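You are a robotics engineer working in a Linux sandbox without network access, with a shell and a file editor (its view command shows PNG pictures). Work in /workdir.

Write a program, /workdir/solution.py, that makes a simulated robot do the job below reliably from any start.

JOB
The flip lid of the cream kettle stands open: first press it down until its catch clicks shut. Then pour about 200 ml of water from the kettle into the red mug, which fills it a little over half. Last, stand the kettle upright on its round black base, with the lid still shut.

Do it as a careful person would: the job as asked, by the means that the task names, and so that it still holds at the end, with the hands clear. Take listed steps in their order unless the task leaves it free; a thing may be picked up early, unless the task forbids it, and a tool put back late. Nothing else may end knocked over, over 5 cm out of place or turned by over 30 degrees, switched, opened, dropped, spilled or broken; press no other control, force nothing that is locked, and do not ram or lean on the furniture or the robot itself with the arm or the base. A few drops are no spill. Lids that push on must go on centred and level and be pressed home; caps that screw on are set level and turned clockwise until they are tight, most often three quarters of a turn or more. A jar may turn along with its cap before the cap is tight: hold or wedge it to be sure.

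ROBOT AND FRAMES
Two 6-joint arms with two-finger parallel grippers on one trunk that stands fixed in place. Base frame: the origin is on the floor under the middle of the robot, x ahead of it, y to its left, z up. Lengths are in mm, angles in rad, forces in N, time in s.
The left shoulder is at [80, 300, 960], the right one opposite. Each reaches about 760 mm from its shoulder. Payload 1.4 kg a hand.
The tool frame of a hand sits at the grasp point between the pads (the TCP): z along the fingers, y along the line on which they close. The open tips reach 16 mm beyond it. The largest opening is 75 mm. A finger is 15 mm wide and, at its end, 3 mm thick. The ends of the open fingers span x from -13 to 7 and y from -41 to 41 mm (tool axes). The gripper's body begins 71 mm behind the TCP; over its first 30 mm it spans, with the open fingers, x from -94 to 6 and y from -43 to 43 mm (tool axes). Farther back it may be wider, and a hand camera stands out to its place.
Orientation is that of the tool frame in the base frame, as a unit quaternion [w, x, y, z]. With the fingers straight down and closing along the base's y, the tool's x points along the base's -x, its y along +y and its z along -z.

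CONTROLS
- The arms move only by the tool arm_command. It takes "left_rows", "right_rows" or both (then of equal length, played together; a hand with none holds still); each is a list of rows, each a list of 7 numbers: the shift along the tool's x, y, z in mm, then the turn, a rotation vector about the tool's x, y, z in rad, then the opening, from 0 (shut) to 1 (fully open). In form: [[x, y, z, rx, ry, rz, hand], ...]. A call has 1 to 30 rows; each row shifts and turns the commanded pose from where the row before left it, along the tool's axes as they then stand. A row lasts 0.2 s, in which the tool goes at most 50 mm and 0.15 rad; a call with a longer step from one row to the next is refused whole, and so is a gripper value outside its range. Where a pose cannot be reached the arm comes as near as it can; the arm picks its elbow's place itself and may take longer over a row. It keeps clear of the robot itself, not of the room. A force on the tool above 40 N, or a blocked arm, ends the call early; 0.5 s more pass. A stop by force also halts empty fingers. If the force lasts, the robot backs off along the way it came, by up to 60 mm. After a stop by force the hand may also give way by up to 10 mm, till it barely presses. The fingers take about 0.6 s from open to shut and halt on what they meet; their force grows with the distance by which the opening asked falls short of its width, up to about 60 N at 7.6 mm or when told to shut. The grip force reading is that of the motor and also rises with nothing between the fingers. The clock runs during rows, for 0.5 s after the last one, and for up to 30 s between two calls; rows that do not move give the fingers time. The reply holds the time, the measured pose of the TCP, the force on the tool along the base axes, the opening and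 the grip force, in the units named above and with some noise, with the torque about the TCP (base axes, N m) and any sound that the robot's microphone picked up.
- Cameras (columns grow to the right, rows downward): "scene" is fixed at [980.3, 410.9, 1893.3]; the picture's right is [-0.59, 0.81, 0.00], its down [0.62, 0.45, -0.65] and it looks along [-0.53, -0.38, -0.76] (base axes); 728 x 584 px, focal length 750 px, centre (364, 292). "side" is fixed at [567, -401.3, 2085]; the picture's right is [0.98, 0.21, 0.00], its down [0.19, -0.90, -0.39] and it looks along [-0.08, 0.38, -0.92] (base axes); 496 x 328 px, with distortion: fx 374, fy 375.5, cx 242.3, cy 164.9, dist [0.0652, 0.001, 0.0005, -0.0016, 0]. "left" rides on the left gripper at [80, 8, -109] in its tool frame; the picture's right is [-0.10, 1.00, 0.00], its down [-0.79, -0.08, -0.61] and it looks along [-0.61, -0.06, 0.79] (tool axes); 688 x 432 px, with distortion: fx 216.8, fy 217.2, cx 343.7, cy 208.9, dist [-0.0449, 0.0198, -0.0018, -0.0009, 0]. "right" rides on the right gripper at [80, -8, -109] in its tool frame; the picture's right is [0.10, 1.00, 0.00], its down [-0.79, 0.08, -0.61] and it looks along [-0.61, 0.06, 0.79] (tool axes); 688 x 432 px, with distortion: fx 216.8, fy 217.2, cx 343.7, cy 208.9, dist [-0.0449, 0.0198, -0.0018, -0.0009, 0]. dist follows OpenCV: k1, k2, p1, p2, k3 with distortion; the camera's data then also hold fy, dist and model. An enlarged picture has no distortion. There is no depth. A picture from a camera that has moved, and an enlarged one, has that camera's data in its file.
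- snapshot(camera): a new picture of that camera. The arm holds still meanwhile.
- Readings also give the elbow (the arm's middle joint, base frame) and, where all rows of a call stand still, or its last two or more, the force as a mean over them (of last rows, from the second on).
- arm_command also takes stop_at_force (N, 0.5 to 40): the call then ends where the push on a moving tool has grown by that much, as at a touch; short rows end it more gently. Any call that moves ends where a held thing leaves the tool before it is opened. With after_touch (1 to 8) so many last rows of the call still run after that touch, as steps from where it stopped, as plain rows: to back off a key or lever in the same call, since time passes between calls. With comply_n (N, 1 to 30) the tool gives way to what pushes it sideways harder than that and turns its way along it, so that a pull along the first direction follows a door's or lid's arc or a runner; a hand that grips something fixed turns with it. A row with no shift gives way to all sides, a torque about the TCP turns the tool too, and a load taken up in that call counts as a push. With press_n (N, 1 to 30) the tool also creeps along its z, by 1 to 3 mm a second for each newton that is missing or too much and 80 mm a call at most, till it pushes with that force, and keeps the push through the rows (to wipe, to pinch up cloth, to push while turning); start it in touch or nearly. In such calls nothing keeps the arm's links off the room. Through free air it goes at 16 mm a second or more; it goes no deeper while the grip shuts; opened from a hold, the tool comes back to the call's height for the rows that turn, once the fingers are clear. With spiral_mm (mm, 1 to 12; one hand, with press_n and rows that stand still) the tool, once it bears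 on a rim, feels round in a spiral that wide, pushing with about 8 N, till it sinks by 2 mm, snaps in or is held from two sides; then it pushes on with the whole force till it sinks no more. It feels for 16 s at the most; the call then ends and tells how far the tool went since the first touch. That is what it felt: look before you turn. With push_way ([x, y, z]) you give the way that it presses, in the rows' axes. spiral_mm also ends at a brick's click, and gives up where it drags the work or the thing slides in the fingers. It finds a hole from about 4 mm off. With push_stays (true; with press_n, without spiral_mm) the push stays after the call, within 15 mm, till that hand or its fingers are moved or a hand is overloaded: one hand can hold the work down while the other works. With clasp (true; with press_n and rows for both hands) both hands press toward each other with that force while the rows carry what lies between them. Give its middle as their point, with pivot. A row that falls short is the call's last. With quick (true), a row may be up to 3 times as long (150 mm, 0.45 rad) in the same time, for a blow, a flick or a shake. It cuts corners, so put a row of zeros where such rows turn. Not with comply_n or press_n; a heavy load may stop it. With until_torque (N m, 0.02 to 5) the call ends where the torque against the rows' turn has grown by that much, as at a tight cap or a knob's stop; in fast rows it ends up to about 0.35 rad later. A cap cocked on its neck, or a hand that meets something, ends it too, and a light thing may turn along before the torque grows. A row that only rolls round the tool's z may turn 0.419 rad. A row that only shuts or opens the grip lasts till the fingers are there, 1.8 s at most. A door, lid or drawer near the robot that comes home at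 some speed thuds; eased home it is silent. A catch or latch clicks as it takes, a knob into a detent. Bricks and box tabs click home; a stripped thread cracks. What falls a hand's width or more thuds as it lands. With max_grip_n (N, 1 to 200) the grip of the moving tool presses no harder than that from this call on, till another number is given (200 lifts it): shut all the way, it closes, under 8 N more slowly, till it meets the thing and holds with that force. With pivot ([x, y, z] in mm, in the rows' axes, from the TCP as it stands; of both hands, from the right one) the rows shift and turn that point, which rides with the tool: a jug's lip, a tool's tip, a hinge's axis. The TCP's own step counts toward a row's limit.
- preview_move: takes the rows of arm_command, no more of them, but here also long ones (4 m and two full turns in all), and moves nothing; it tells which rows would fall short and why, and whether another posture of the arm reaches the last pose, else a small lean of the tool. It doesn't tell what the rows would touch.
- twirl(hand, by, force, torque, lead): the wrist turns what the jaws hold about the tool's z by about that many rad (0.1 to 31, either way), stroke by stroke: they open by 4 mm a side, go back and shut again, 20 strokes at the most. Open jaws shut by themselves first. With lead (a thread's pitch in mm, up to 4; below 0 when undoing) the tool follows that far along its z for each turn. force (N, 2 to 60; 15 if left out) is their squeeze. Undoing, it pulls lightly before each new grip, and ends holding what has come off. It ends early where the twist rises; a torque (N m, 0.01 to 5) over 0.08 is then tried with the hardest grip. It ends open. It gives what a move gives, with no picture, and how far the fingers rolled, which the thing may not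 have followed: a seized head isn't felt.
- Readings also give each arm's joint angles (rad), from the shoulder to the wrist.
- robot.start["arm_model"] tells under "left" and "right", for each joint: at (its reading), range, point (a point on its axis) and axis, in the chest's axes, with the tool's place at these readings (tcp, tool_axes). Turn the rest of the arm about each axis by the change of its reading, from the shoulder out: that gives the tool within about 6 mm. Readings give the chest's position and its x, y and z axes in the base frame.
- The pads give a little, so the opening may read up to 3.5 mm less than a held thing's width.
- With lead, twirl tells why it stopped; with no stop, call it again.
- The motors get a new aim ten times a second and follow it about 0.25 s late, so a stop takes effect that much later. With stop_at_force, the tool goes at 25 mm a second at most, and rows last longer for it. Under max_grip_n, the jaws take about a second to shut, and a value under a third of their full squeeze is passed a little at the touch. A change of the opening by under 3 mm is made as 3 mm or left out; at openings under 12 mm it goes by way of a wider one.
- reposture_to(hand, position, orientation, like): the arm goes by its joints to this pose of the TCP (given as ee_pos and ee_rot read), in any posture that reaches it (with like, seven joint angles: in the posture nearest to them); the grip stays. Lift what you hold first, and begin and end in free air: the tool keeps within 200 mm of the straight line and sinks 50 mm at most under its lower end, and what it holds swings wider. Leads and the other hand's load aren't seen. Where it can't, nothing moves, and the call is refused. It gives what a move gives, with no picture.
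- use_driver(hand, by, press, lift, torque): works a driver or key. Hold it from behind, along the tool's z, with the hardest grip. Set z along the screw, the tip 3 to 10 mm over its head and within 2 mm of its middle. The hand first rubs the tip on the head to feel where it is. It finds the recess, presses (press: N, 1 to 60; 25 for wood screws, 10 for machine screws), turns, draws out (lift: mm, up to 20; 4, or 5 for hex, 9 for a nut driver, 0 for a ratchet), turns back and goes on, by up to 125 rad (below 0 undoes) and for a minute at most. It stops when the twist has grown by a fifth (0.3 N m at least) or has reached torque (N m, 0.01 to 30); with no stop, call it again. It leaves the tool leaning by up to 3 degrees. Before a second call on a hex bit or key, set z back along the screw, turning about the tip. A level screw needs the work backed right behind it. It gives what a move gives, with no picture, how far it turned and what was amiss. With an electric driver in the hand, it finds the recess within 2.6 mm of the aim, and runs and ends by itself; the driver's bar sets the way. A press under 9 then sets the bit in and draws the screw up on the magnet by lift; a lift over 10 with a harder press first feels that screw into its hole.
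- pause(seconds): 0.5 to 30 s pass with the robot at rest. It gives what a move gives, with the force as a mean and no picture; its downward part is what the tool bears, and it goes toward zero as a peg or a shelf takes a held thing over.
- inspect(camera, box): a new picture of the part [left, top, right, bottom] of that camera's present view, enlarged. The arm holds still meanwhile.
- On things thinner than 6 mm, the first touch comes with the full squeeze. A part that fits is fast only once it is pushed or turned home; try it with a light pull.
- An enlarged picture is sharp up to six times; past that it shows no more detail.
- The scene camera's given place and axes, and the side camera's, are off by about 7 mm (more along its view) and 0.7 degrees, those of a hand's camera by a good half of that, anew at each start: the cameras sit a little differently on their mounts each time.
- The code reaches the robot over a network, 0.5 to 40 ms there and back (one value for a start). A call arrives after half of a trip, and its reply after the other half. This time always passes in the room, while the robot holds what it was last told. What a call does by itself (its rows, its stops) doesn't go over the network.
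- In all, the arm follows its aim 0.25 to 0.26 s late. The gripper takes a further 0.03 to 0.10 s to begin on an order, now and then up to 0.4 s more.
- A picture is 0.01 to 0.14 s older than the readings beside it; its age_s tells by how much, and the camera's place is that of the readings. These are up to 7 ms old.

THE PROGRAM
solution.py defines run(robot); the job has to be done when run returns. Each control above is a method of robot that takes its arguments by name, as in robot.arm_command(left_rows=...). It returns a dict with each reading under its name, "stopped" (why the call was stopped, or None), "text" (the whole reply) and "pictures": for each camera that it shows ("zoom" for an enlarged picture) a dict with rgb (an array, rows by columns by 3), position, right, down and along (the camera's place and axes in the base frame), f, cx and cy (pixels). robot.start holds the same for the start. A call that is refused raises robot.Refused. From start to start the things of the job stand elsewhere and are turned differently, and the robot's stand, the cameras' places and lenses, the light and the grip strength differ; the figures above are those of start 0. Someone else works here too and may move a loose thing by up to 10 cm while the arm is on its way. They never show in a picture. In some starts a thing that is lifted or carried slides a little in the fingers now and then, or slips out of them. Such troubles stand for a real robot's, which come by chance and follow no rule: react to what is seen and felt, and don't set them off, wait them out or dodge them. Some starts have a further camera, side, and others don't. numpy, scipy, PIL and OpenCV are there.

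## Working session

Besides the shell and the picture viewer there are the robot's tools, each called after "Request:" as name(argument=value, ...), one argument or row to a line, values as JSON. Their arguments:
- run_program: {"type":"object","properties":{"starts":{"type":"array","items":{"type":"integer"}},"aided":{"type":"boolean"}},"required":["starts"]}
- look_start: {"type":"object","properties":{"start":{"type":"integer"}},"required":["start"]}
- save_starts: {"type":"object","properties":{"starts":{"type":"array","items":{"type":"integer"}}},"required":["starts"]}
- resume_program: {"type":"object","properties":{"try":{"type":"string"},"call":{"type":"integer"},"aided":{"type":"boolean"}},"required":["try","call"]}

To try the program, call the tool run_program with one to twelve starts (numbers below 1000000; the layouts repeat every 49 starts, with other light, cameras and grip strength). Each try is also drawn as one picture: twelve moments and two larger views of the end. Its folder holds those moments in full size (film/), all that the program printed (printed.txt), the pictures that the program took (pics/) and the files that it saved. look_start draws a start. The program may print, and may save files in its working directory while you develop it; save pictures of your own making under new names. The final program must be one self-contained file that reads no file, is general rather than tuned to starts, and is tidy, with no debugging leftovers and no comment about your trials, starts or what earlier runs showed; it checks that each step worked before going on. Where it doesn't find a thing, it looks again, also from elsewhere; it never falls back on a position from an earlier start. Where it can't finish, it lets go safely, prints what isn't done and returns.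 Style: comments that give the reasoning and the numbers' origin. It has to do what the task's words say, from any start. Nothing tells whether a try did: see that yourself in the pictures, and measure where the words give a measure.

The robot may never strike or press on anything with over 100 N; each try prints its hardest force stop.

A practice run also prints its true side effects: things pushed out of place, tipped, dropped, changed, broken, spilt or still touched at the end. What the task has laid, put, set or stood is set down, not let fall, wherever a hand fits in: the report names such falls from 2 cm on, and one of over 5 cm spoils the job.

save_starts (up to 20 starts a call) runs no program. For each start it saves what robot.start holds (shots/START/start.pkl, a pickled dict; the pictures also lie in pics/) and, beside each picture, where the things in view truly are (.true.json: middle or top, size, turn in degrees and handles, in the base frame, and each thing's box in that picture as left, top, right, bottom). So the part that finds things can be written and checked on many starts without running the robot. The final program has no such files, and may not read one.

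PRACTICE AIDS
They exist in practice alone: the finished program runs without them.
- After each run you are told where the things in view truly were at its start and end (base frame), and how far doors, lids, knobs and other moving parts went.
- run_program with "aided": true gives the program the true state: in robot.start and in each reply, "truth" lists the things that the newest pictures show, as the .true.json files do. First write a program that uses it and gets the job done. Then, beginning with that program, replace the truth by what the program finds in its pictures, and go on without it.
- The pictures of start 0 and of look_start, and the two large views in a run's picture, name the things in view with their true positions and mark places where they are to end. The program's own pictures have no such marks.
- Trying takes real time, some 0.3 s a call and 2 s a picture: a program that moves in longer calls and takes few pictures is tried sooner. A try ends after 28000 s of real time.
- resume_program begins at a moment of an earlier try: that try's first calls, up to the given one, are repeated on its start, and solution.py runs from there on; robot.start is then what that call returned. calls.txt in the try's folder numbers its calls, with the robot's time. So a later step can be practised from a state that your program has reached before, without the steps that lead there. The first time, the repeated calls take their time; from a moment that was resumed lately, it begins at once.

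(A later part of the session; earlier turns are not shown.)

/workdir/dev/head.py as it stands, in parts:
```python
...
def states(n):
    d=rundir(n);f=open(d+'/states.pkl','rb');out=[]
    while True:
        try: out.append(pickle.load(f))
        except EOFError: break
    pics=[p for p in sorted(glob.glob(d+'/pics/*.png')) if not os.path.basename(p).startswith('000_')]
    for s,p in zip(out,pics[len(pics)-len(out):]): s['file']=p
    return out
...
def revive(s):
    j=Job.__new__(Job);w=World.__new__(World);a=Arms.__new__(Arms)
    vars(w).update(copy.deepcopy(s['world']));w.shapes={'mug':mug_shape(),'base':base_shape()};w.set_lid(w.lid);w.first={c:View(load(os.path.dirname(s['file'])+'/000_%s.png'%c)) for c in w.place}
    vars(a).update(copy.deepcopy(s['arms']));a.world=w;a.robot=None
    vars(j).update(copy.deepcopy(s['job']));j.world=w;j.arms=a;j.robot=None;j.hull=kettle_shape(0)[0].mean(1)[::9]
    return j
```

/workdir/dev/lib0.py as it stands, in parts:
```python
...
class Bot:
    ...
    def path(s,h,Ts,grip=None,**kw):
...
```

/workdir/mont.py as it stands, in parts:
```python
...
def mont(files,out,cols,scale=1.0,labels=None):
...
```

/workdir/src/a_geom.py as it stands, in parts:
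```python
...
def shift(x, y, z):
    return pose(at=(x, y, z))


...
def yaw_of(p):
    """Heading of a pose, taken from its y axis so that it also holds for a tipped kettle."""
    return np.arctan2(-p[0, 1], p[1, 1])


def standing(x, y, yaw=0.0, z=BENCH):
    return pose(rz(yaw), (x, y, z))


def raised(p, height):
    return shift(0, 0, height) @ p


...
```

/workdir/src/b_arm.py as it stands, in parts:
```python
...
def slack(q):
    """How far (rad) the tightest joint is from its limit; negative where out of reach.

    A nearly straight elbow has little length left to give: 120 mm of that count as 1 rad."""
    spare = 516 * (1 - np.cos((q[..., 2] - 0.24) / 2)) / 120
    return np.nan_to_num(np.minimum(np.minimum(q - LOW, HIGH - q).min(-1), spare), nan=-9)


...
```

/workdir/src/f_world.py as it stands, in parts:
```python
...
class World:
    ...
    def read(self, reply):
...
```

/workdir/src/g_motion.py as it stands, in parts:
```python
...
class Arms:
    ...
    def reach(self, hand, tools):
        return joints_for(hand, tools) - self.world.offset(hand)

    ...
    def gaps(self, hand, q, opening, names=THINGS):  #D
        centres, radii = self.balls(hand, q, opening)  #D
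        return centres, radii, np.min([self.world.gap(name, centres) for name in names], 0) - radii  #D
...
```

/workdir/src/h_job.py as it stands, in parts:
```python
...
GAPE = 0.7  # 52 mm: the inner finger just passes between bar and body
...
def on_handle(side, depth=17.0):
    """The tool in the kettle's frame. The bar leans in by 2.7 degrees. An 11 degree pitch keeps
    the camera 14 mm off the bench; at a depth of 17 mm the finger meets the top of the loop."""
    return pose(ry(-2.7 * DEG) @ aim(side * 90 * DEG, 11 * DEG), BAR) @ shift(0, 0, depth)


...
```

```bash
cd /workdir && sed -n 391,770p src/h_job.py
```

```text
            if self.hold and self.hold not in wanted:
                self.set_down_for(wanted)
                holds, balked = wanted, dict.fromkeys(HOLDS, 0)
            if not self.hold:
                self.find(["kettle"])
                kettle = self.world.at["kettle"][None]
                merit, hold = max((self.hold_merits(hold, kettle)[0] - 0.3 * balked[hold], hold)
                                  for hold in holds)
                plan = merit < 0.45 and not self.world.lid and self.spin_plan(holds)
                dbg("take", hold, "now %.2f" % merit, plan and (plan[0], round(plan[1] / DEG), round(plan[2] / DEG)))  #D
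                if plan:
                    self.spin(*plan)
                elif merit > 0:
                    self.grasp(hold)
                    balked[hold] += 1
                elif holds != HOLDS:  # any hold will do to stand it elsewhere
                    holds = HOLDS
                else:
                    break
            if self.hold in wanted:
                return
        raise Setback("can't get hold of the kettle's handle")

    # ------------------------------------------------------------ carrying
    # The robot takes an arm that ends a call over 0.2 rad from its command for blocked and lets
    # it sink. The kettle bends the wrist by more than that in most postures, so a carry is one
    # call, and ends either set down or in a posture with a short lever.

    def rests(self, hand, kettles, grip):
        """For poses of the kettle: by how much (rad) a call may end there in the air."""
        q, command = self.loaded(hand, kettles, grip)
        bend = np.nan_to_num(np.abs(command - q).max(-1), nan=9)
        return np.minimum(np.minimum(slack(q), slack(command)) - 0.03, 3 * (0.175 - bend))

    def carry_plan(self, goal, land):
        """The commands of a carry and their paces, or None."""
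        hand, arms, start = self.hold[0], self.arms, self.world.at["kettle"]
        ends = np.array([raised(start, 20 if self.aloft else 45), raised(goal, 40 if land else 15)])
        t = np.linspace(0, 1, 13)
        q = np.linspace(*arms.reach(hand, ends @ self.grip), len(t))
        if np.isnan(q).any():
            return None
        # Spare height is for a kettle that slides down. Nearer the shoulder the arm lifts higher.
        for spare, pull in product((30, 0), (0, 60, 120)):
            kettles = arms.tool(hand, q) @ inverse(self.grip)
            inward = unit((HUB[hand] - kettles[:, :3, 3]) * [1, 1, 0])
            kettles[:, :3, 3] += pull * np.sin(np.pi * t)[:, None] * inward
            tries = np.array([raised(kettles, height) for height in range(0, 200, 10)])
            lowest = (tries[..., 2, :3] @ self.hull.T).min(-1) + tries[..., 2, 3]
            free = (self.kettle_room(raised(tries, -spare)) > 35) & (lowest > BENCH + 40)
            rise = 10.0 * free.argmax(0) + 999 * ~free.any(0)
            kettles[:, 2, 3] += (rise - 22 * np.abs(np.subtract.outer(t, t)) * 12).max(1)
            if land:
                kettles = np.concatenate([kettles, [raised(goal, 25), raised(goal, -4)]])
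            else:
                kettles = np.concatenate([kettles, [goal]])
            joints, path = self.loaded(hand, kettles, self.grip)
            room = arms.room(hand, joints[1:len(t) - 1], 0.3, ("mug", "base")).min()
            if min(slack(joints).min(), slack(path).min()) < 0.01 or room < 5:
                continue
            slow = [0.7] + [1.0] * (len(t) - 1) + ([0.7, 0.25, 0.8] if land else [0.4])
            if not self.aloft:  # first take up the weight
                path, slow = [self.loaded(hand, start, self.grip)[1], *path], [0.8, *slow]
            if land:  # and give it to what the kettle stands on
                path = [*path, arms.reach(hand, goal @ self.grip)]
            rows = timed(hand, [arms.command[hand], *path], slow)[1][-1]
            if rows < MOST_ROWS:
                return path, np.array(slow) * max(rows / (MOST_ROWS - 0.1), 0.5)
        return None

    def follow(self, doubt, names=THINGS):
        """After a move with the kettle: expect it where the hand has taken it, and look."""
        world, hand = self.world, self.hold[0]
        world.loosen(hand + " play", np.array([0.3, 1, 1, 1, 0.8, 0.8]) * doubt * 0.08 * DEG)
        world.ride(hand, self.grip)
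        if world.width[hand] < 15:
            raise Setback("the kettle has slipped out of the fingers")
        view = self.snapshot(hand)
        self.look(names=names, known=self.study(hand, view, ["kettle"]))
        self.seen |= self.study(hand, view, names[1:], THINGS)
        turned = norm(step_between(on_handle(self.hold[1]), self.grip)[3:])
        if "kettle" not in self.seen or self.aloft and (self.slid() > 22 or turned > 18 * DEG):
            dbg.state("slid %.0f" % self.slid(), self)  #D
            raise Setback("the kettle has slid in the fingers")

    def carry(self, goals, land):
        """Take the kettle to the first of these poses that there is a way to."""
        hand = self.hold[0]
        for goal in goals:
            plan = self.carry_plan(goal, land)
            if plan:
                break
        else:
            raise Setback("there is no way to carry the kettle")
        done = self.arms.play(hand, *plan)
        self.aloft = not land
        self.arms.pause(0.5)
        dbg.load("carried", self, goal)  #D
        self.follow(10)
        dbg.state("carried", self, goal)  #D
        if not done:
            raise Setback("the arm stopped with the kettle")
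        return goal

    def set_down_for(self, wanted):
        """Stand the kettle on a bare spot where one of the wanted holds can take it, and let go."""
        world, spots = self.world, CELLS[::3, ::3].reshape(-1, 3)[:, :2]
        spots = spots[(world.litter_near(spots, 80) < 1.9) & (np.abs(spots[:, 1]) < 220)
                      & (spots[:, 0] > self.edge + 35) & (spots[:, 0] < 680)]
        kettles, then, later = self.prospects(wanted, [*spots, self.home[:2, 3]])
        own = self.hold_merits(self.hold, kettles)
        # The knob is best reached near the robot, and on the middle line by either hand.
        far = norm(kettles[..., :2, 3] - (450, 0)) / 1000
        then = np.maximum(np.where(then > 0.1, then.clip(max=0.8), -1), later / 2 - 0.2 - 2 * far)
        merits = own.clip(max=0.8) + then - far
        merits[(own < 0.05) | (self.kettle_room(kettles) < 25)] = np.nan
        order = np.argsort(-merits, None)[:min(120, np.isfinite(merits).sum()):8]
        dbg("set down", len(spots), own.flat[order[:1]].round(2), then.flat[order[:1]].round(2))  #D
        self.park_other(self.hold[0])
        self.carry(kettles.reshape(-1, 4, 4)[order], True)
        self.let_go()

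    # ------------------------------------------------------------ pouring

    def pouring_holds(self):
        return [("right", 1) if self.world.at["mug"][1, 3] < 0 else ("left", -1)]

    def pour_yaws(self):
        """The ways to face the mug in which every tilt of the pour is a rest, best first."""
        yaws = np.arange(180) * 2 * DEG
        kettles = np.array([[pouring(self.world.at["mug"], yaw, tilt * DEG, higher) for yaw in yaws]
                            for tilt, higher in ((66, 25), (74, 0), (94, 0))])
        merits = self.rests(self.hold[0], kettles, self.grip).min(0)
        merits[self.kettle_room(kettles[0], ["base"]) < 30] = -1
        dbg("pour", merits.max().round(3), yaws[merits.argmax()] / DEG)  #D
        return [yaws[i] for i in np.argsort(-merits)[:4] if merits[i] > -0.03]

    def watcher(self, yaw, fixed):
        """A camera that will see the water past the kettle: a fixed one, or else the free hand's."""
        world, arms, (hand, _) = self.world, self.arms, self.hold
        free, mug = OTHER[hand], world.at["mug"]
        kettles = np.array([pouring(mug, yaw, tilt * DEG) for tilt in (76, 88)])
        joints = arms.reach(hand, kettles @ self.grip)

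        def sight(eye, posture):
            """How many of the wall's 25 columns show at 140 and at 200 ml."""
            rows = np.searchsorted(DEPTHS * ML_PER_MM, [140, WANTED])
            wall, shown = (part[rows] for part in far_wall(mug, eye))
            for kettle, q in zip(kettles, joints):
                then = world.supposing(kettle, {hand: q, free: posture})
                shown &= then.unhidden(eye, wall.reshape(-1, 3), "mug", 5).reshape(2, -1)
            return shown.sum(1).min()

        for camera in fixed:
            if camera in world.place and sight(world.place[camera][:3, 3], world.joints[free]) >= 10:
                return camera
        postures = arms.chance.uniform(LOW + 0.15, HIGH - 0.15, (150000, 6))
        postures[:, 0] = np.abs(postures[:, 0]) * -0.75 * np.sign(HUB[free][1])
        postures = postures[postures[:, 1:3].sum(1) < 2.8]
        cameras = arms.tool(free, postures) @ camera_mount(free)
        toward = apply(mug, 80 * UP) - cameras[:, :3, 3]
        steep = np.arcsin(-unit(toward)[:, 2]) / DEG
        local = np.einsum("kij,ki->kj", cameras[:, :3, :3], toward)
        good = np.flatnonzero((np.abs(steep - 48) < 12) & in_picture(local + [0, 70, 0])
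                              & in_picture(local - [0, 70, 70]) & (norm(toward) < 650))
        good = good[arms.room(free, postures[good], 1) > 60]
        nearest = good[np.argsort(norm(toward[good]) + 60 * norm(postures[good, 4:]))[:30]]
        sights = [min(sight(cameras[i, :3, 3], postures[i]), 18) for i in nearest]
        dbg("vantage", len(good), max(sights, default=0))  #D
        if max(sights, default=0) < 8 or not arms.go(free, postures[nearest[np.argmax(sights)]]):
            raise Setback("no camera can see into the mug")
        return free

    def gauge(self, camera):
        """The water in the mug, in ml; None if the mug has gone or the picture misleads."""
        world, view = self.world, self.enlarged(camera, "mug", 60, 85)
        if not world.see(camera, view, "mug"):
            dbg("no mug", camera, world.last)  #D
            return None
        wall, shown = far_wall(world.onto(camera) @ world.at["mug"], view.eye)
        shown[::8] &= world.visible(camera, view, "mug")(wall[::8].reshape(-1, 3)).reshape(-1, 25)
        water = water_in(view, wall, shown & np.repeat(shown[::8], 8, 0))
        if self.water > 150 and water < self.water - 30:  # the water can't sink
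            dbg("sunk", camera, water, self.water)  #D
            return None
        self.water = max(self.water, min(water, self.reading))  # what two pictures agree on
        self.reading = water
        return water

    def tip(self, yaw, tilt, pace):
        hand = self.hold[0]
        goal = shift(*self.bias) @ pouring(self.world.at["mug"], yaw, tilt)
        command = self.loaded(hand, goal, self.grip)[1]
        if np.isnan(command).any() or not self.arms.play(hand, [np.clip(command, LOW, HIGH)], pace):
            raise Setback("the arm stopped with the kettle over the mug")

    def dose(self, yaw, camera):
        """Tip the kettle a little farther whenever the flow dies down, till the mug holds enough.

        Each degree lets out about 20 ml, and takes some seconds over it."""
        world, tilt = self.world, 66 * DEG
        water = self.gauge(camera)
        if water is not None and water < WANTED - 4 and self.tilt > 70 * DEG:
            tilt = self.tilt - 3 * DEG  # just short of where it flowed before
            self.tip(yaw, tilt, 0.2)
        # By 87 degrees even a low filling shows in the mug, and by 98 the kettle is empty.
        while water is not None and water < WANTED - 4 and tilt < (98 if water else 87) * DEG:
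            tilt += np.clip((WANTED - water) / 35, 0.8, 2) * DEG
            self.tip(yaw, tilt, 0.15)
            self.tilt, readings = tilt, [water]
            for wait in range(16 if water or tilt > 73 * DEG else 2):
                self.arms.pause(0.5)
                water = self.gauge(camera)
                readings.append(water)
                if water is None:
                    return
                # Stopping the flow takes about half as long as from one reading to the next.
                coming = min(water - readings[-2], 20) / 2 if readings[-2] else 0
                if water + coming > WANTED + 1:
                    return
                if wait >= 2 and water - readings[-3] < 4 and (water or wait >= 3):
                    break
            self.follow(3, ["kettle"])
            miss = apply(pouring(world.at["mug"], yaw, tilt), LIP) - apply(world.at["kettle"], LIP)
            self.bias = np.clip(self.bias + 0.5 * miss, -25, 25)
            dbg.state("pour %.1f %s" % (tilt / DEG, np.round(readings[1:]).astype(int)), self)  #D

    def pour_once(self, fixed):
        world = self.world
        if not self.hold:
            self.find(["mug"])
            self.take(self.pouring_holds())
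        self.park_other(self.hold[0])
        self.find(["mug"])
        mug, self.bias = world.at["mug"], np.zeros(3)
        goals = [pouring(mug, yaw, 65 * DEG, 25) for yaw in self.pour_yaws()]
        yaw = yaw_of(self.carry(goals, False))
        camera = self.unmoved(mug, "mug") and self.watcher(yaw, fixed)
        if camera and "mug" in self.look(*{camera} & set(HUB)) and self.unmoved(mug, "mug"):
            try:
                self.dose(yaw, camera)
            finally:
                self.tip(yaw, 66 * DEG, 0.6)
            for _ in range(3):  # the water comes to rest
                self.arms.pause(0.5)
                self.gauge(camera)
            self.follow(5)
            dbg.state("poured %s %.0f %.0f" % (camera, self.water, self.reading), self)  #D
        self.park_other(self.hold[0])

    def pour(self):
        for fixed in [FIXED] * 3 + [()] * 2:  # if a fixed camera won't do, a hand's has to
            if self.water < ENOUGH:
                self.pour_once(fixed)
        if self.water < ENOUGH:
            raise Setback(f"the mug holds only about {self.water:.0f} ml")

    # ------------------------------------------------------------ onto the base

    def seats(self, yaws):
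        base = self.world.at["base"]
        return np.array([standing(*base[:2, 3], yaw, BENCH + SEAT) for yaw in yaws])

    def off_seat(self):
        """From the kettle's foot to its seat. The dish leaves it 5 mm of play."""
        return (self.seats([0])[0] - self.world.at["kettle"])[:3, 3]

    def seated(self):
        """Whether the kettle is down in the dish. On the rim it would stand only 6 mm higher and
        lean by 3 degrees, and it may have pushed the base: that takes enlarged pictures."""
        world = self.world
        if norm(self.off_seat()) > 25:
            return False
        world.loosen("base", [4, 4, 0, 0, 0, 0])
        for camera in FIXED:
            if camera in world.place:
                view = self.enlarged(camera, "base", 105, 165)
                self.study(camera, view, ["kettle", "base"], THINGS)
        off, lean = self.off_seat(), np.arccos(world.at["kettle"][2, 2].clip(max=1))
        dbg("seated?", off.round(1), "lean %.1f" % (lean / DEG), bool(self.hold))  #D
        within, upright = (4.5, 2.5 * DEG) if self.hold else (8, 1.7 * DEG)
        return norm(off[:2]) < within and -4.5 < off[2] < 10 and lean < upright

    def carry_to_base(self):
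        seats = self.seats(YAWS)
        free = self.kettle_room(seats, ["mug"]) > 15
        merits = {hold: (free * self.hold_merits(hold, seats, ["mug"])) for hold in HOLDS}
        best = {hold: merits[hold].max() for hold in HOLDS}
        dbg("base", {k: round(v, 2) for k, v in best.items()})  #D
        if max(best.values()) <= 0:
            raise Setback("the base is out of reach")
        wanted = [hold for hold in HOLDS if best[hold] >= min(0.7, 0.9 * max(best.values()))]
        if self.hold in wanted:
            self.park_other(self.hold[0])
            merit = merits[self.hold]
            self.carry([seats[i] for i in np.argsort(-merit)[:8] if merit[i] > 0], True)
        else:
            self.take(wanted)

    def put_on_base(self):
        bias = np.zeros(3)
        for _ in range(10):
            if not self.hold or norm(self.off_seat()) > 25:
                self.find(["base"])
            dbg("seat", self.off_seat().round(1))  #D
            if self.seated():
                break
            if not self.hold or norm(self.off_seat()) > 25:
                self.carry_to_base()
            else:  # friction holds the arm off its aim: aim beyond by as much
                bias += 0.7 * self.off_seat() * [1, 1, 0]
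                self.hop(shift(*bias) @ self.seats([yaw_of(self.world.at["kettle"])])[0])
        if self.hold:
            self.let_go()
        for hand in HUB:
            self.park(hand)
        self.find(["kettle"])
        dbg.state("end %s" % self.off_seat().round(1), self)  #D
        if not self.seated():
            raise Setback("the kettle doesn't stand in the dish of its base")

    def hop(self, seat):
        hand, arms, now = self.hold[0], self.arms, self.world.at["kettle"]
        kettles = np.array([now, raised(now, 18), raised(seat, 22), raised(seat, -4)])
        path = self.loaded(hand, kettles, self.grip)[1]
        if slack(path).min() < -0.1:
            raise Setback("the base is out of reach")
        arms.play(hand, [*path, arms.reach(hand, seat @ self.grip)], [0.5, 0.2, 0.1, 0.12, 0.5])
        self.follow(5)
        dbg.state("hop", self, seat)  #D

    def finish(self):
        self.check_lid()
        if self.world.lid:
            raise Setback("the lid stands open again")

    def recover(self):
        """Get the kettle standing and the hands clear, whatever has happened."""
        if self.hold:
            hand = self.hold[0]
            self.arms.pause(0.5)
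            if self.aloft and self.world.width[hand] > 15:
                self.set_down_for(HOLDS)
            else:
                self.let_go()
        self.aloft = False
        for hand in HUB:
            self.park(hand)


def run(robot):
    robot = dbg.wrap(robot)  #D
    job = Job(robot)
    dbg.job = job  #D
    steps = [("finding the things", job.find_things), ("shutting the lid", job.shut_lid),
             ("pouring", job.pour), ("standing the kettle on its base", job.put_on_base),
             ("the last check", job.finish)]
    for _ in range(8):
        try:
            while steps:
                steps[0][1]()
                steps.pop(0)
            return print(f"Done: the mug holds about {job.water:.0f} ml.")
        except (Setback, robot.Refused) as reason:
            print(f"Trouble with {steps[0][0]}: {reason}")
            dbg("SETBACK", reason)  #D
        try:
            job.recover()
        except (Setback, robot.Refused) as reason:
            print(f"Trouble with getting clear: {reason}")
            dbg("SETBACK clear", reason)  #D
    print("Not done:", ", ".join(name for name, _ in steps))
```

```bash
cd /workdir && cat show.py brief.sh | head -60; cut -c1-260 runs/036_start50/dbg.txt | head -120; ls runs/036_start50
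```

```text
import sys,glob,re
# show.py RUN [pattern]  : compact dbg
for n in sys.argv[1].split(','):
  n,_,s=n.partition('_')
  for d in sorted(glob.glob('/workdir/runs/%03d_start%s'%(int(n),s or '*')),key=lambda d:int(d.split('start')[1])):
    print('==',d[14:])
    for l in open(d+'/dbg.txt'):
        l=re.sub(r'np\.\w+\(([^)]*)\)',r'\1',l.rstrip());l=re.sub(r'\s+',' ',l).replace('[ ','[').replace(' ]',']').replace('. ',' ').replace('.]',']')
        if len(sys.argv)>2 and not re.search(sys.argv[2],l): continue
        if len(sys.argv)>3: l=re.sub(sys.argv[3],'',l)
        print(l)
#!/bin/bash
# brief.sh RUN : one line a start
python /workdir/show.py $1 'SETBACK|slid|refit|sunk|STOP|miss|searched|take|grasp|poured|seat|vantage|no mug|go .*short|end' ' \[\d+ -?\d+ \d+\] yaw.*' | cut -c1-130 | sed "s/('right', /R/g; s/('left', /L/g; s/ None//; s/-36.16/x/; s/now //; s/grasp w/w/" | paste -sd'|' | sed 's/|==/\n==/g; s/[0-9]* [0-9]*s //g'
4 19s found [ 555. -109.  929.] yaw 164.1 tilt 0.1 side 0.1
4 19s lid plan 136 right True [ 0.75  0.63 -0.21] [ 0.64 -0.77 -0.  ]
8 26s approach ['base', 'kettle'] [ 558. -107.  929.] yaw 164.0 tilt 0.1 side -0.1
10 32s heard: : click
13 35s swept click=True [ 558. -107.  930.] yaw 164.0 tilt -0.0 side 0.0
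14 35s lid edges 29 2
16 35s take ('right', 1) now -36.16 ('right', 5, 70)
20 43s approach ['kettle'] [ 558. -108.  930.] yaw 163.8 tilt 0.2 side 0.0
24 46s pinch w 21.9 [ 558. -108.  930.] yaw 163.8 tilt 0.2 side 0.0
30 54s spun [ 562. -112.  930.] yaw -129.6 tilt -0.1 side 0.1
31 54s take ('right', 1) now 0.54 False
31 54s go right spread 0.3 short 0 [[33.0, 105.0], [32.0, 44.0]]
35 62s approach ['kettle', 'mug'] [ 563. -112.  930.] yaw -129.8 tilt -0.3 side 0.1
50 72s grasp w 20.2 slid -9 [ 563. -113.  930.] yaw -130.0 tilt -0.2 side -0.0 grip [ 0.3  2.8 -6.7 -0.3 -1.   0.1]
51 72s pour 0.122 214.0
53 80s    dq [0.1 4.6 3.2 6.7 2.9 1.7] model [0.  3.7 3.2 8.  2.2 0.2] q [  5.  11.  80.  12. -71. -56.]
55 81s   miss right kettle [144.     0.21   0.68]
55 81s searched right kettle True [ 437. -443.]
56 81s   miss scene kettle [244.     0.35   6.3 ]
57 81s   miss side kettle [222.     0.61  58.89]
57 81s carried [ 437. -443. 1070.] yaw -159.4 tilt 59.0 side 9.4 off [  2.5  -7.5 -14.4  -5.6  -9.6 -12.8] grip [-11.9  15.1  18.8   7.7  -4.3  14.8]
57 81s vantage 39 0
57 81s SETBACK no camera can see into the mug
58 87s set down 41 [0.96] [0.8]
60 95s    dq [-0.8 -1.4 -1.1 -0.1 -0.1  2.9] model [ 0.   4.2  2.9  5.3 -1.1 -8. ] q [  8.  33.  85. -23.  54. -11.]
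63 96s   miss scene kettle [273.     0.38  10.88]
64 96s   miss side kettle [194.     0.42  19.5 ]
64 96s carried [512. -43. 950.] yaw -40.8 tilt -2.2 side 1.8 off [ 1.6 -2.6 20.2  2.8  0.5 -0.8] grip [-14.7  16.9  24.2   7.1  -5.3  14.7]
68 102s   miss scene mug [126.     0.07   0.05]
68 102s refit True
70 104s let go [515. -49. 927.] yaw -33.1 tilt -0.4 side -0.2
74 108s take ('right', 1) now 0.22 None
78 113s approach ['kettle'] [516. -49. 928.] yaw -33.1 tilt -0.3 side -0.3
95 124s grasp w 20.2 slid 3 [517. -49. 930.] yaw -32.7 tilt -0.2 side -0.1 grip [-1.7  4.1  5.5  0.7 -0.9 -0.3]
96 124s pour 0.115 216.0
98 132s    dq [0.2 5.2 2.4 8.5 2.  1.5] model [0.  3.7 3.2 7.7 1.8 1.5] q [  4.  12.  80.   8. -67. -61.]
101 134s carried [ 445. -452. 1073.] yaw -142.6 tilt 67.4 side -1.1 off [  8.    0.7 -10.9  -0.6   2.6   1.4] grip [-0.6  4.   5.6  0.6 -0.9  0.1]
111 139s pour 68.0 [0 0] [ 441. -453. 1063.] yaw -143.7 tilt 67.9 side -0.3 grip [-0.2  3.8  5.5  0.7 -1.1  0.3]
119 144s pour 70.0 [0 0] [ 437. -451. 1067.] yaw -143.6 tilt 69.7 side -0.3 grip [-0.8  3.7  5.9  0.7 -1.3  0.4]
127 149s pour 72.0 [0 0] [ 433. -453. 1072.] yaw -143.6 tilt 71.9 side -0.2 grip [-0.4  3.8  5.9  0.8 -1.4  0.5]
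139 156s pour 74.0 [0 0 0 0] [ 437. -452. 1074.] yaw -143.8 tilt 74.1 side -0.2 grip [-0.2  4.2  5.9  0.8 -1.3  0.6]
151 163s pour 76.0 [0 0 0 0] [ 441. -451. 1083.] yaw -143.7 tilt 75.6 side 0.1 grip [-0.3  4.2  6.   0.7 -1.4  0.7]
169 174s pour 78.0 [22  0 29 30 40 41 39] [ 439. -451. 1090.] yaw -143.7 tilt 78.0 side 0.0 grip [-0.4  4.5  5.7  0.7 -1.4  0.7]
185 183s pour 80.0 [58 67 76 82 85 84] [ 441. -451. 1098.] yaw -143.9 tilt 80.1 side 0.1 grip [-0.7  4.6  5.8  0.7 -1.4  0.7]
199 191s pour 82.0 [106 119 119 128 121] [ 442. -449. 1104.] yaw -143.9 tilt 81.8 side 0.0 grip [ 0.3  4.4  5.8  0.8 -1.3  0.7]
219 203s pour 84.0 [152 160 167 170 172 178 181 181] [ 444. -447. 1113.] yaw -144.0 tilt 83.9 side 0.2 grip [ 0.2  4.   6.   0.9 -1.3  0.7]
229 209s pour 84.8 [190 190 192] [ 445. -446. 1115.] yaw -144.0 tilt 84.5 side 0.3 grip [-0.3  4.3  5.9  0.9 -1.4  0.8]
242 218s poured scene 200 200 [ 449. -446. 1055.] yaw -144.0 tilt 64.8 side 0.5 grip [-0.   3.8  6.2  0.8 -1.6  0.7]
243 218s seat [ 100.4  589.5 -109.1]
243 218s base {('left', 1): np.float64(1.0), ('left', -1): np.float64(1.0), ('right', 1): np.float64(1.0), ('right', -1): np.float64(1.0)}
245 226s    dq [ 0.2 -0.6 -0.3  1.4  0.3 -0.2] model [ 0.   4.7  3.6 13.5 -1.  -7.1] q [ 34.  36.  75. -11. -10.  -2.]
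248 227s carried [533. 141. 940.] yaw -66.2 tilt -0.5 side -3.5 off [-16.2  -1.9  -6.2  -1.    3.4  -1.2] grip [-1.6  8.   9.2  1.5 -2.   2.2]
248 227s seat [16.4  2.2  6.2]
250 227s seated? [14.7  2.8  1.7] lean 4.3 True
254 235s hop [551. 144. 940.] yaw -66.9 tilt -0.0 side -2.2 off [-8.4 -1.1 -5.9 -0.8  2.1 -0.5] grip [-2.5 10.6 10.5  2.3 -2.3  3.1]
254 235s seat [-1.9 -1.1  5.9]
256 235s seated? [-4.2  0.2  2.5] lean 2.6 True
260 242s hop [550. 146. 940.] yaw -66.1 tilt -0.3 side -1.4 off [-4.8  1.1 -6.  -0.3  1.4  0.4] grip [-2.9 11.6 11.9  2.9 -2.4  3.4]
260 242s seat [-2.5 -3.5  6. ]
262 242s seated? [-4.1 -2.4  3.3] lean 1.5 True
266 249s hop [551. 147. 941.] yaw -65.4 tilt -0.4 side -0.6 off [-0.9  3.6 -5.4  0.2  0.7  0.2] grip [-3.2 12.3 11.2  3.1 -2.3  3.5]
266 249s seat [-3.5 -4.1  5.4]
268 249s seated? [-4.1 -3.4  4. ] lean 0.7 True
272 255s hop [550. 146. 941.] yaw -65.0 tilt -0.6 side -0.1 off [ 1.3  5.5 -5.   0.5  0.3 -0.1] grip [-4.2 12.5 12.6  3.5 -2.4  3.7]
272 255s seat [-2.9 -3.7  5. ]
274 255s seated? [-3.3 -3.   4. ] lean 0.4 True
280 262s let go [551. 146. 942.] yaw -65.1 tilt -0.0 side -0.6
283 266s end [-3.6 -3.1  3.8] [551. 146. 942.] yaw -65.2 tilt -0.1 side -0.6
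285 266s seated? [-3.5 -2.2  3.8] lean 0.5 False
286 266s lid edges 51 2
calls.txt
dbg.txt
film
film.png
log.pkl
pics
printed.txt
solution.py
states.pkl
```

View /workdir/runs/036_start50/film.png

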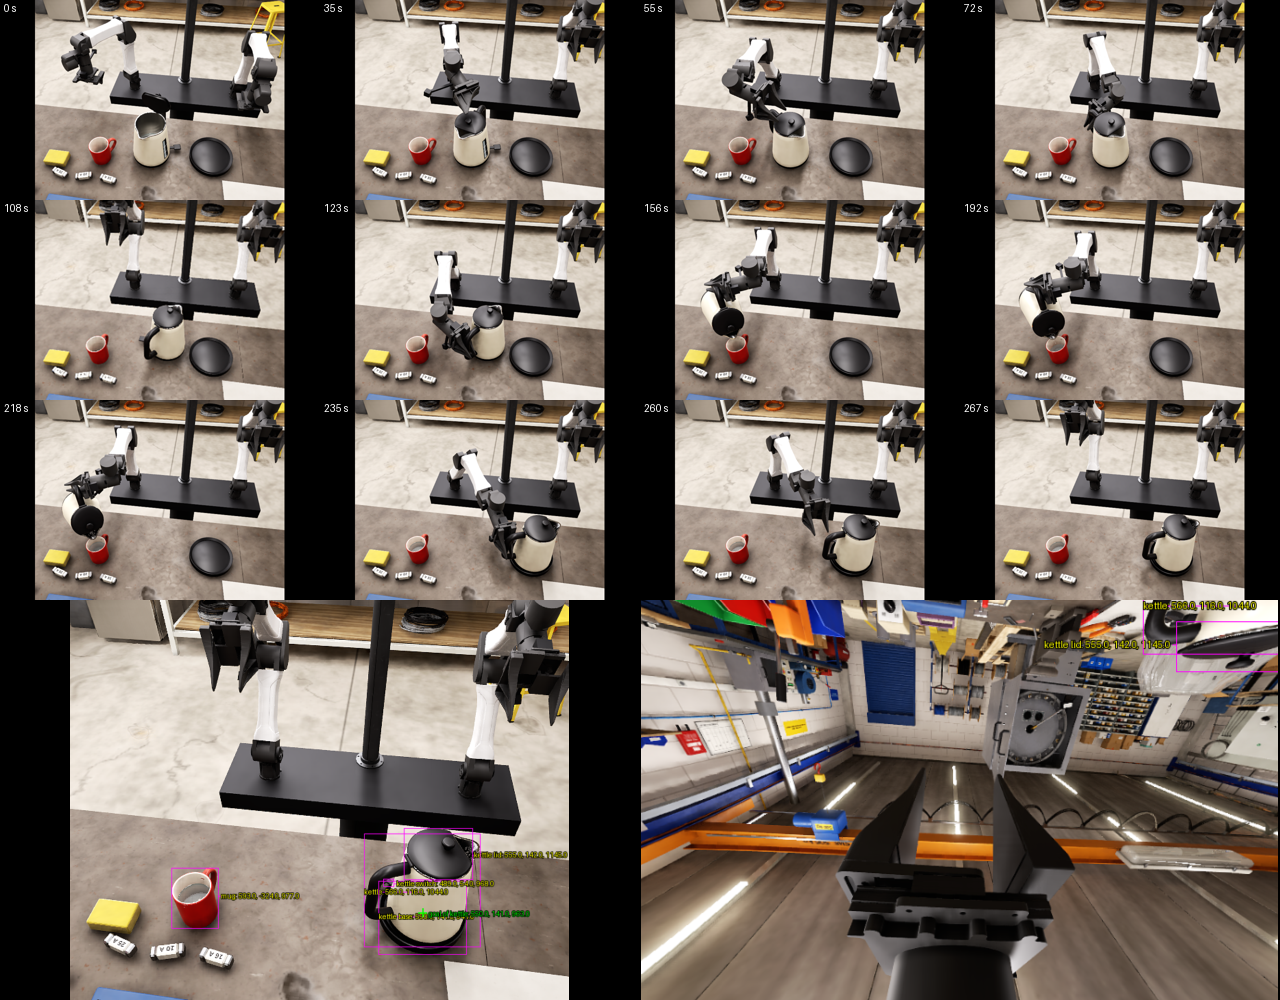

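```bash
cd /workdir && ls runs/036_start50/pics | sed -n 1,60p | paste -sd' '; sed -n 48,72p runs/036_start50/calls.txt | cut -c1-200; cat dev/head.py; cat dev/dbg.py
```

```text
000_left.json 000_left.png 000_right.json 000_right.png 000_scene.json 000_scene.png 000_side.json 000_side.png 004_scene.json 004_scene.png 005_side.json 005_side.png 008_scene.json 008_scene.png 010_right.json 010_right.png 017_scene.json 017_scene.png 018_scene.json 018_scene.png 019_scene.json 019_scene.png 022_scene.json 022_scene.png 024_right.json 024_right.png 027_scene.json 027_scene.png 033_scene.json 033_scene.png 035_right.json 035_right.png 036_scene.json 036_scene.png 039_scene.json 039_scene.png 041_right.json 041_right.png 044_scene.json 044_scene.png 046_right.json 046_right.png 049_scene.json 049_scene.png 051_right.json 051_right.png 054_scene.json 054_scene.png 056_right.json 056_right.png 057_scene.json 057_scene.png 062_right.json 062_right.png 063_scene.json 063_scene.png 064_side.json 064_side.png 070_right.json 070_right.png
48 70.5 s snapshot
49 71.9 s pause
50 71.9 s snapshot
51 72.1 s snapshot
52 78.9 s arm_command
53 79.9 s pause
54 80.9 s pause
55 81.0 s snapshot
56 85.0 s snapshot
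57 85.5 s snapshot
58 87.3 s pause
59 94.4 s arm_command
60 95.4 s pause
61 96.5 s pause
62 96.5 s snapshot
63 96.7 s snapshot
64 97.1 s snapshot
65 98.7 s arm_command
66 100.0 s arm_command
67 101.5 s arm_command
68 101.6 s snapshot
69 103.6 s pause
70 103.6 s snapshot
71 104.7 s arm_command
72 107.5 s arm_command
import json,glob,sys,time,pickle,os
for _f in sorted(glob.glob('/workdir/src/[a-z]_*.py')): exec(open(_f).read())
sys.path.insert(0,'/workdir');from mont import mont
exec(open('/workdir/dev/truthlib.py').read())
def load(f):
    p=json.load(open(f[:-4]+'.json'));p['rgb']=cv2.imread(f)[...,::-1].copy();return p
def start(s): return pickle.load(open(f'/workdir/shots/{s}/start.pkl','rb'))
def start_truth(s):
    from dev.layouts import layouts
    global _L
    if '_L' not in globals(): _L=layouts()
    return {k:standing(*v) for k,v in _L[s].items()}
def draw(pic,r,scale=1):
    view=View(pic);im=cv2.resize(pic['rgb'][...,::-1].copy(),None,fx=scale,fy=scale)
    for u,o,w in zip(view.project(r['P'])*scale,r['off'],r['w']):
        if np.abs(u).max()<5000: cv2.circle(im,tuple(int(v) for v in u),1,(0,255,0) if o<1 else (255,0,255),-1)
    return im
ALL=lambda P:np.ones(P.shape[:-1],bool)

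class _D:
    truth={}
    def __call__(s,*a): print(*a)
    def __getattr__(s,n): return lambda *a,**k:None
dbg=_D()
def rundir(n): n,_,s=str(n).partition('_');return sorted(glob.glob('/workdir/runs/%03d_start%s'%(int(n),s or '*')))[0]
def states(n):
    d=rundir(n);f=open(d+'/states.pkl','rb');out=[]
    while True:
        try: out.append(pickle.load(f))
        except EOFError: break
    pics=[p for p in sorted(glob.glob(d+'/pics/*.png')) if not os.path.basename(p).startswith('000_')]
    for s,p in zip(out,pics[len(pics)-len(out):]): s['file']=p
    return out
import copy
def revive(s):
    j=Job.__new__(Job);w=World.__new__(World);a=Arms.__new__(Arms)
    vars(w).update(copy.deepcopy(s['world']));w.shapes={'mug':mug_shape(),'base':base_shape()};w.set_lid(w.lid);w.first={c:View(load(os.path.dirname(s['file'])+'/000_%s.png'%c)) for c in w.place}
    vars(a).update(copy.deepcopy(s['arms']));a.world=w;a.robot=None
    vars(j).update(copy.deepcopy(s['job']));j.world=w;j.arms=a;j.robot=None;j.hull=kettle_shape(0)[0].mean(1)[::9]
    return j
import json,pickle,time as _time
exec(open('/workdir/dev/truthlib.py').read())
class _Wrap:
    def __init__(s,r): s.r=r;s.start=r.start;s.Refused=r.Refused;dbg.truth={};s.note(r.start)
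    def note(s,o):
        if 'clock' in o: dbg.clock=o['clock']
        if 'truth' in o:
            try: dbg.truth.update(true_things(o));dbg.raw=o['truth']
            except Exception as e: pass
        if 'heard' in o.get('text',''): dbg('heard:',o['text'].split('heard')[-1][:60].replace('\n',' '))
        return o
    def __getattr__(s,n):
        def f(**k):
            if n in('snapshot','inspect'): dbg.keep(n,k)
            dbg.calls+=1;return s.note(getattr(s.r,n)(**k))
        return f
class _Dbg:
    clock=0;calls=0;truth={};LOG=[];quiet=False;f=None
    job=None;npic=0
    def wrap(s,r): s.LOG=[];s.f=open('dbg.txt','w');s.sf=open('states.pkl','wb');s.calls=s.npic=0;s.job=None;return _Wrap(r)
    def keep(s,n,k):
        j=s.job
        pickle.dump(dict(calls=s.calls,pic=s.npic,kind=n,camera=k['camera'],clock=s.clock,truth=dict(s.truth),world={a:b for a,b in vars(j.world).items() if a not in('shapes','first')},arms={a:b for a,b in vars(j.arms).items() if a not in('robot','world')},job={a:b for a,b in vars(j).items() if a not in('robot','world','arms','hull')}),s.sf);s.sf.flush();s.npic+=1
    def __call__(s,*a): print('%d %.0fs'%(s.calls,s.clock),*a,file=s.f,flush=True)
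    def see(s,c,n,found,w):
        if found is False and n in w.at: s('  miss',c,n,np.array(w.last).round(2))
    def state(s,tag,job,goal=None):
        w=job.world;K=w.at['kettle'];o=kdesc(K)
        if 'kettle' in s.truth:
            o+=' err %s'%pdiff(s.truth['kettle'],K)
            if tag.startswith('pour') and 'mug' in s.truth: o+=' lip %s'%(apply(s.truth['kettle'],LIP)-s.truth['mug'][:3,3]-[0,0,95]).round()
        if goal is not None: o+=' off %s'%pdiff(goal,K)
        if job.hold: o+=' grip %s'%pdiff(on_handle(job.hold[1]),job.grip)
        s(tag,o)
        s.LOG.append(dict(tag=tag,calls=s.calls,at=dict(w.at),truth=dict(s.truth),q=dict(w.joints),cmd=dict(job.arms.command),x=w.x.copy(),hold=job.hold,grip=job.grip,goal=goal,place=w.place));pickle.dump(s.LOG,open('log.pkl','wb'))
    def load(s,tag,job,goal):
        h=job.hold[0];w=job.world;q=w.joints[h];K=w.tool(h)@inverse(job.grip)
        s('   dq',((q-job.arms.command[h])/DEG).round(1),'model',(sag(h,q,(K@MASS_CENTRE)[:3],FULL_WEIGHT-job.water/100)/DEG).round(1),'q',(q/DEG).round())
    def zoom(s,job,cam):
        v=job.snapshot(cam) if cam in HUB else View(job.robot.start['pictures'][cam]);P=apply(job.world.onto(cam)@job.world.at['mug'],[0,0,80]);u=v.project(P);r=60/v.grain(P)
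        job.robot.inspect(camera=cam,box=[int(x) for x in np.r_[np.clip(u-r,0,v.size-9),np.clip(u+r,9,v.size)]])
dbg=_Dbg()
```

```bash
cd /workdir && ls runs/036_start50/pics | grep png | sed -n 24,40p | paste -sd' '; cat > t.py <<'E'
exec(open('dev/head.py').read())
d='runs/036_start50/pics/'
fs=[f for f in sorted(glob.glob(d+'*.png')) if 57<=int(os.path.basename(f)[:3])<=80]
print(fs)
mont(fs[:9],'v/a.png',3,0.7)
E
python t.py
```

```text
054_scene.png 056_right.png 057_scene.png 062_right.png 063_scene.png 064_side.png 070_right.png 071_scene.png 072_side.png 076_scene.png 078_right.png 082_scene.png 083_scene.png 085_scene.png 087_right.png 090_scene.png 092_right.png
['runs/036_start50/pics/057_scene.png', 'runs/036_start50/pics/062_right.png', 'runs/036_start50/pics/063_scene.png', 'runs/036_start50/pics/064_side.png', 'runs/036_start50/pics/070_right.png', 'runs/036_start50/pics/071_scene.png', 'runs/036_start50/pics/072_side.png', 'runs/036_start50/pics/076_scene.png', 'runs/036_start50/pics/078_right.png']
```

View /workdir/v/a.png

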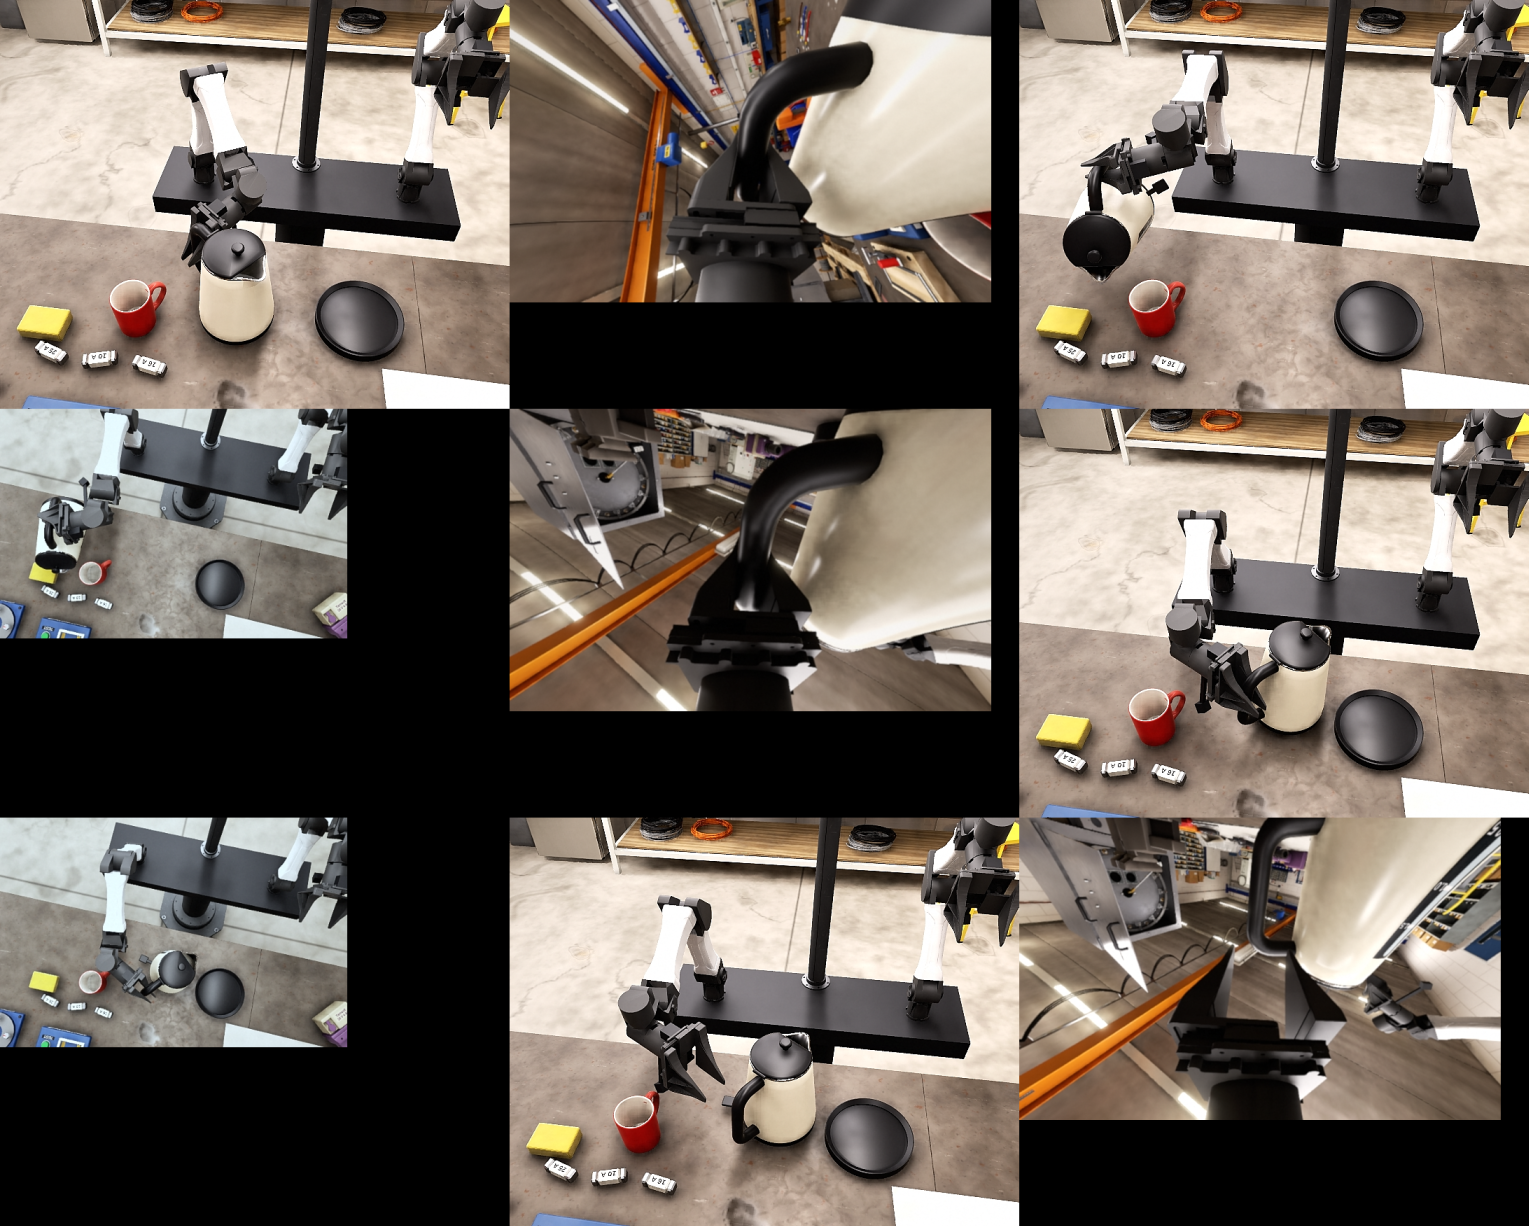

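```bash
cd /workdir && cat > t.py <<'E'
exec(open('dev/head.py').read())
S=states('36_50')
for s in S:
    if '072_side' in s['file']: break
j=revive(s);w=j.world;a=j.arms
tool=w.tool('right')
for up,back in [(0,0),(2,30),(4,50),(4,60),(4,70),(17,80),(30,90),(30,60),(60,60),(60,80)]:
    q=a.reach('right',raised(tool,up)@shift(0,0,-back))
    c,r,g=a.gaps('right',q,GAPE,('mug',))
    print(up,back,g.min().round(),g.argmax(),slack(q).round(2))
K=w.at['kettle']
for d in (21,-45,-65):
    q=a.reach('right',raised(standing(*K[:2,3],yaw_of(K))@on_handle(1,d),30*(d==-65)))
    c,r,g=a.gaps('right',q,GAPE,('mug',));print('nominal',d,g.min().round(),g.argmax())
E
python t.py
```

```text
0 0 32.0 29 0.59
2 30 8.0 29 0.54
4 50 -4.0 29 0.5
4 60 -8.0 29 0.48
4 70 -9.0 29 0.46
17 80 -4.0 29 0.44
30 90 6.0 29 0.42
30 60 2.0 29 0.48
60 60 25.0 29 0.48
60 80 26.0 29 0.44
nominal 21 40.0 29
nominal -45 38.0 29
nominal -65 48.0 29
```

```bash
cd /workdir && ./brief.sh 36_34,36_52,36_60,36_53 | cut -c1-1500; python show.py 36_52 'pour|sunk' ' \[\d+ -?\d+ \d+\] yaw.*'
```

```text
== 036_start34|miss left mug [45 0.47 0.8]|take R1) 1.00 False|w 20.4 slid -7|poured scene 201 201|seat [139.1 695.7 -109.3]|miss right kettle [136 0.46 7.89]|searched right kettle True [527 -5]|miss scene kettle [270 0.63 38.6]|miss side kettle [230 0.55 36.06]|take L1) 0.46 False|miss left kettle [181 0.81 38.84]|refit True|w 20.9 slid 20|take L1) 0.02 L-65, -20)|take L1) 0.70 False|go left spread 0.3 short 0 [[33.0, 111.0], [32.0, 45.0]]|w 20.6 slid 17|take L1) 0.14|w 20.4 slid 4|seat [24.5 340.4 15.8]|seat [-7.3 12.4 -2.5]|seated? [-6.7 13.2 -7.1] lean 1.5 True|seat [-4.7 -3.3 -0.6]|seated? [-4.7 -3.4 -2.2] lean 0.3 True|seat [-0.5 -6 -0.2]|seated? [-0.3 -6 -1.8] lean 0.4 True|seat [-0.3 -3.2 -0.7]|seated? [0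 -2.7 -1.7] lean 0.4 True|end [0.1 -2.6 -0.6]|seated? [0.8 -1.2 -1.2] lean 0.5 False
== 036_start52|take R1) x R40, -60)|take R1) 1.00 False|w 20.4 slid -3|poured side 0 0|sunk side 0.0 197.95960708432682|sunk side 0.0 197.95960708432682|sunk side 0.0 197.95960708432682|poured side 198 203|seat [281.2 558.4 -124.1]|take L1) 0.82 False|w 20.6 slid 14|take L1) 0.55 False|w 20.5 slid 0|seat [12.4 193.8 16.2]|seat [6.6 -4 0.5]|seated? [7 -4.9 -0.3] lean 1.2 True|seat [-2.7 -0.4 -1.2]|seated? [-2.5 -1.5 -0.3] lean 1.2 True|end [-4.5 -0.8 2.8]|seated? [-4.1 -0.4 1.6] lean 0.5 False
== 036_start60|take R1) x R5, 45)|take R1) x R35, 15)|take R1) x R10, 35)|take R1) 1.00 False|w 20.2 slid -2|poured scene 202 202|seat [127.7 704.9 -111.8]|take L1) 1.00 False|w 20.5 slid 10|take L1) 0.70 False|w 20.2 slid -4|seat [20.8 300.2 16.4]|seat [4.9 -0.4 1.5]|seated? [5.8 -1.2 1.2] lean 1.0 True|seat [0.6 1 1.8]|seated? [0.6 1.1 1.1] lean 0.9 True|end [-0 1.3 1.5]|seated? [-0.1 1.4 1.2] lean 0.7 False
== 036_start53|take R1) x L-80, 65)|take R1) 1.00 False|w 20.4 slid -4|poured scene 192 192|seat [302.8 640.4 -109.1]|take L1) 0.81 False|w 20.4 slid 9|take L1) 0.51 False|w 20.4 slid -1|seat [208.7 268.7 16.1]|miss scene base [67 0.34 2.34]|refit True|seat [-2.9 3.5 11.7]|seated? [-5.7 -0.2 4.5] lean 0.7 True|seat [-1.7 2 6.8]|seated? [-1.8 1.3 4.9] lean 0.1 True|end [-2.7 0.7 3.3]|seated? [-2.1 1.2 3.8] lean 0.3 False
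== 036_start52
61 74s pour 0.102 236.00000000000003
78 90s pour 68.0 [0 0]
86 94s pour 70.0 [0 0]
100 102s poured side 0 0
102 102s pour 0.102 236.00000000000003
120 114s pour 71.0 [0 0]
132 120s pour 73.0 [0 0 0 0]
144 127s pour 75.0 [0 0 0 0]
164 138s pour 77.0 [30 43 53 66 69 73 76 76]
186 151s pour 79.0 [101 109 115 120 125 130 132 135 136]
202 160s pour 80.8 [150 160 164 169 169 170]
214 166s pour 81.7 [179 183 185 187]
224 173s sunk side 0.0 197.95960708432682
226 174s sunk side 0.0 197.95960708432682
228 176s sunk side 0.0 197.95960708432682
232 177s poured side 198 203
```

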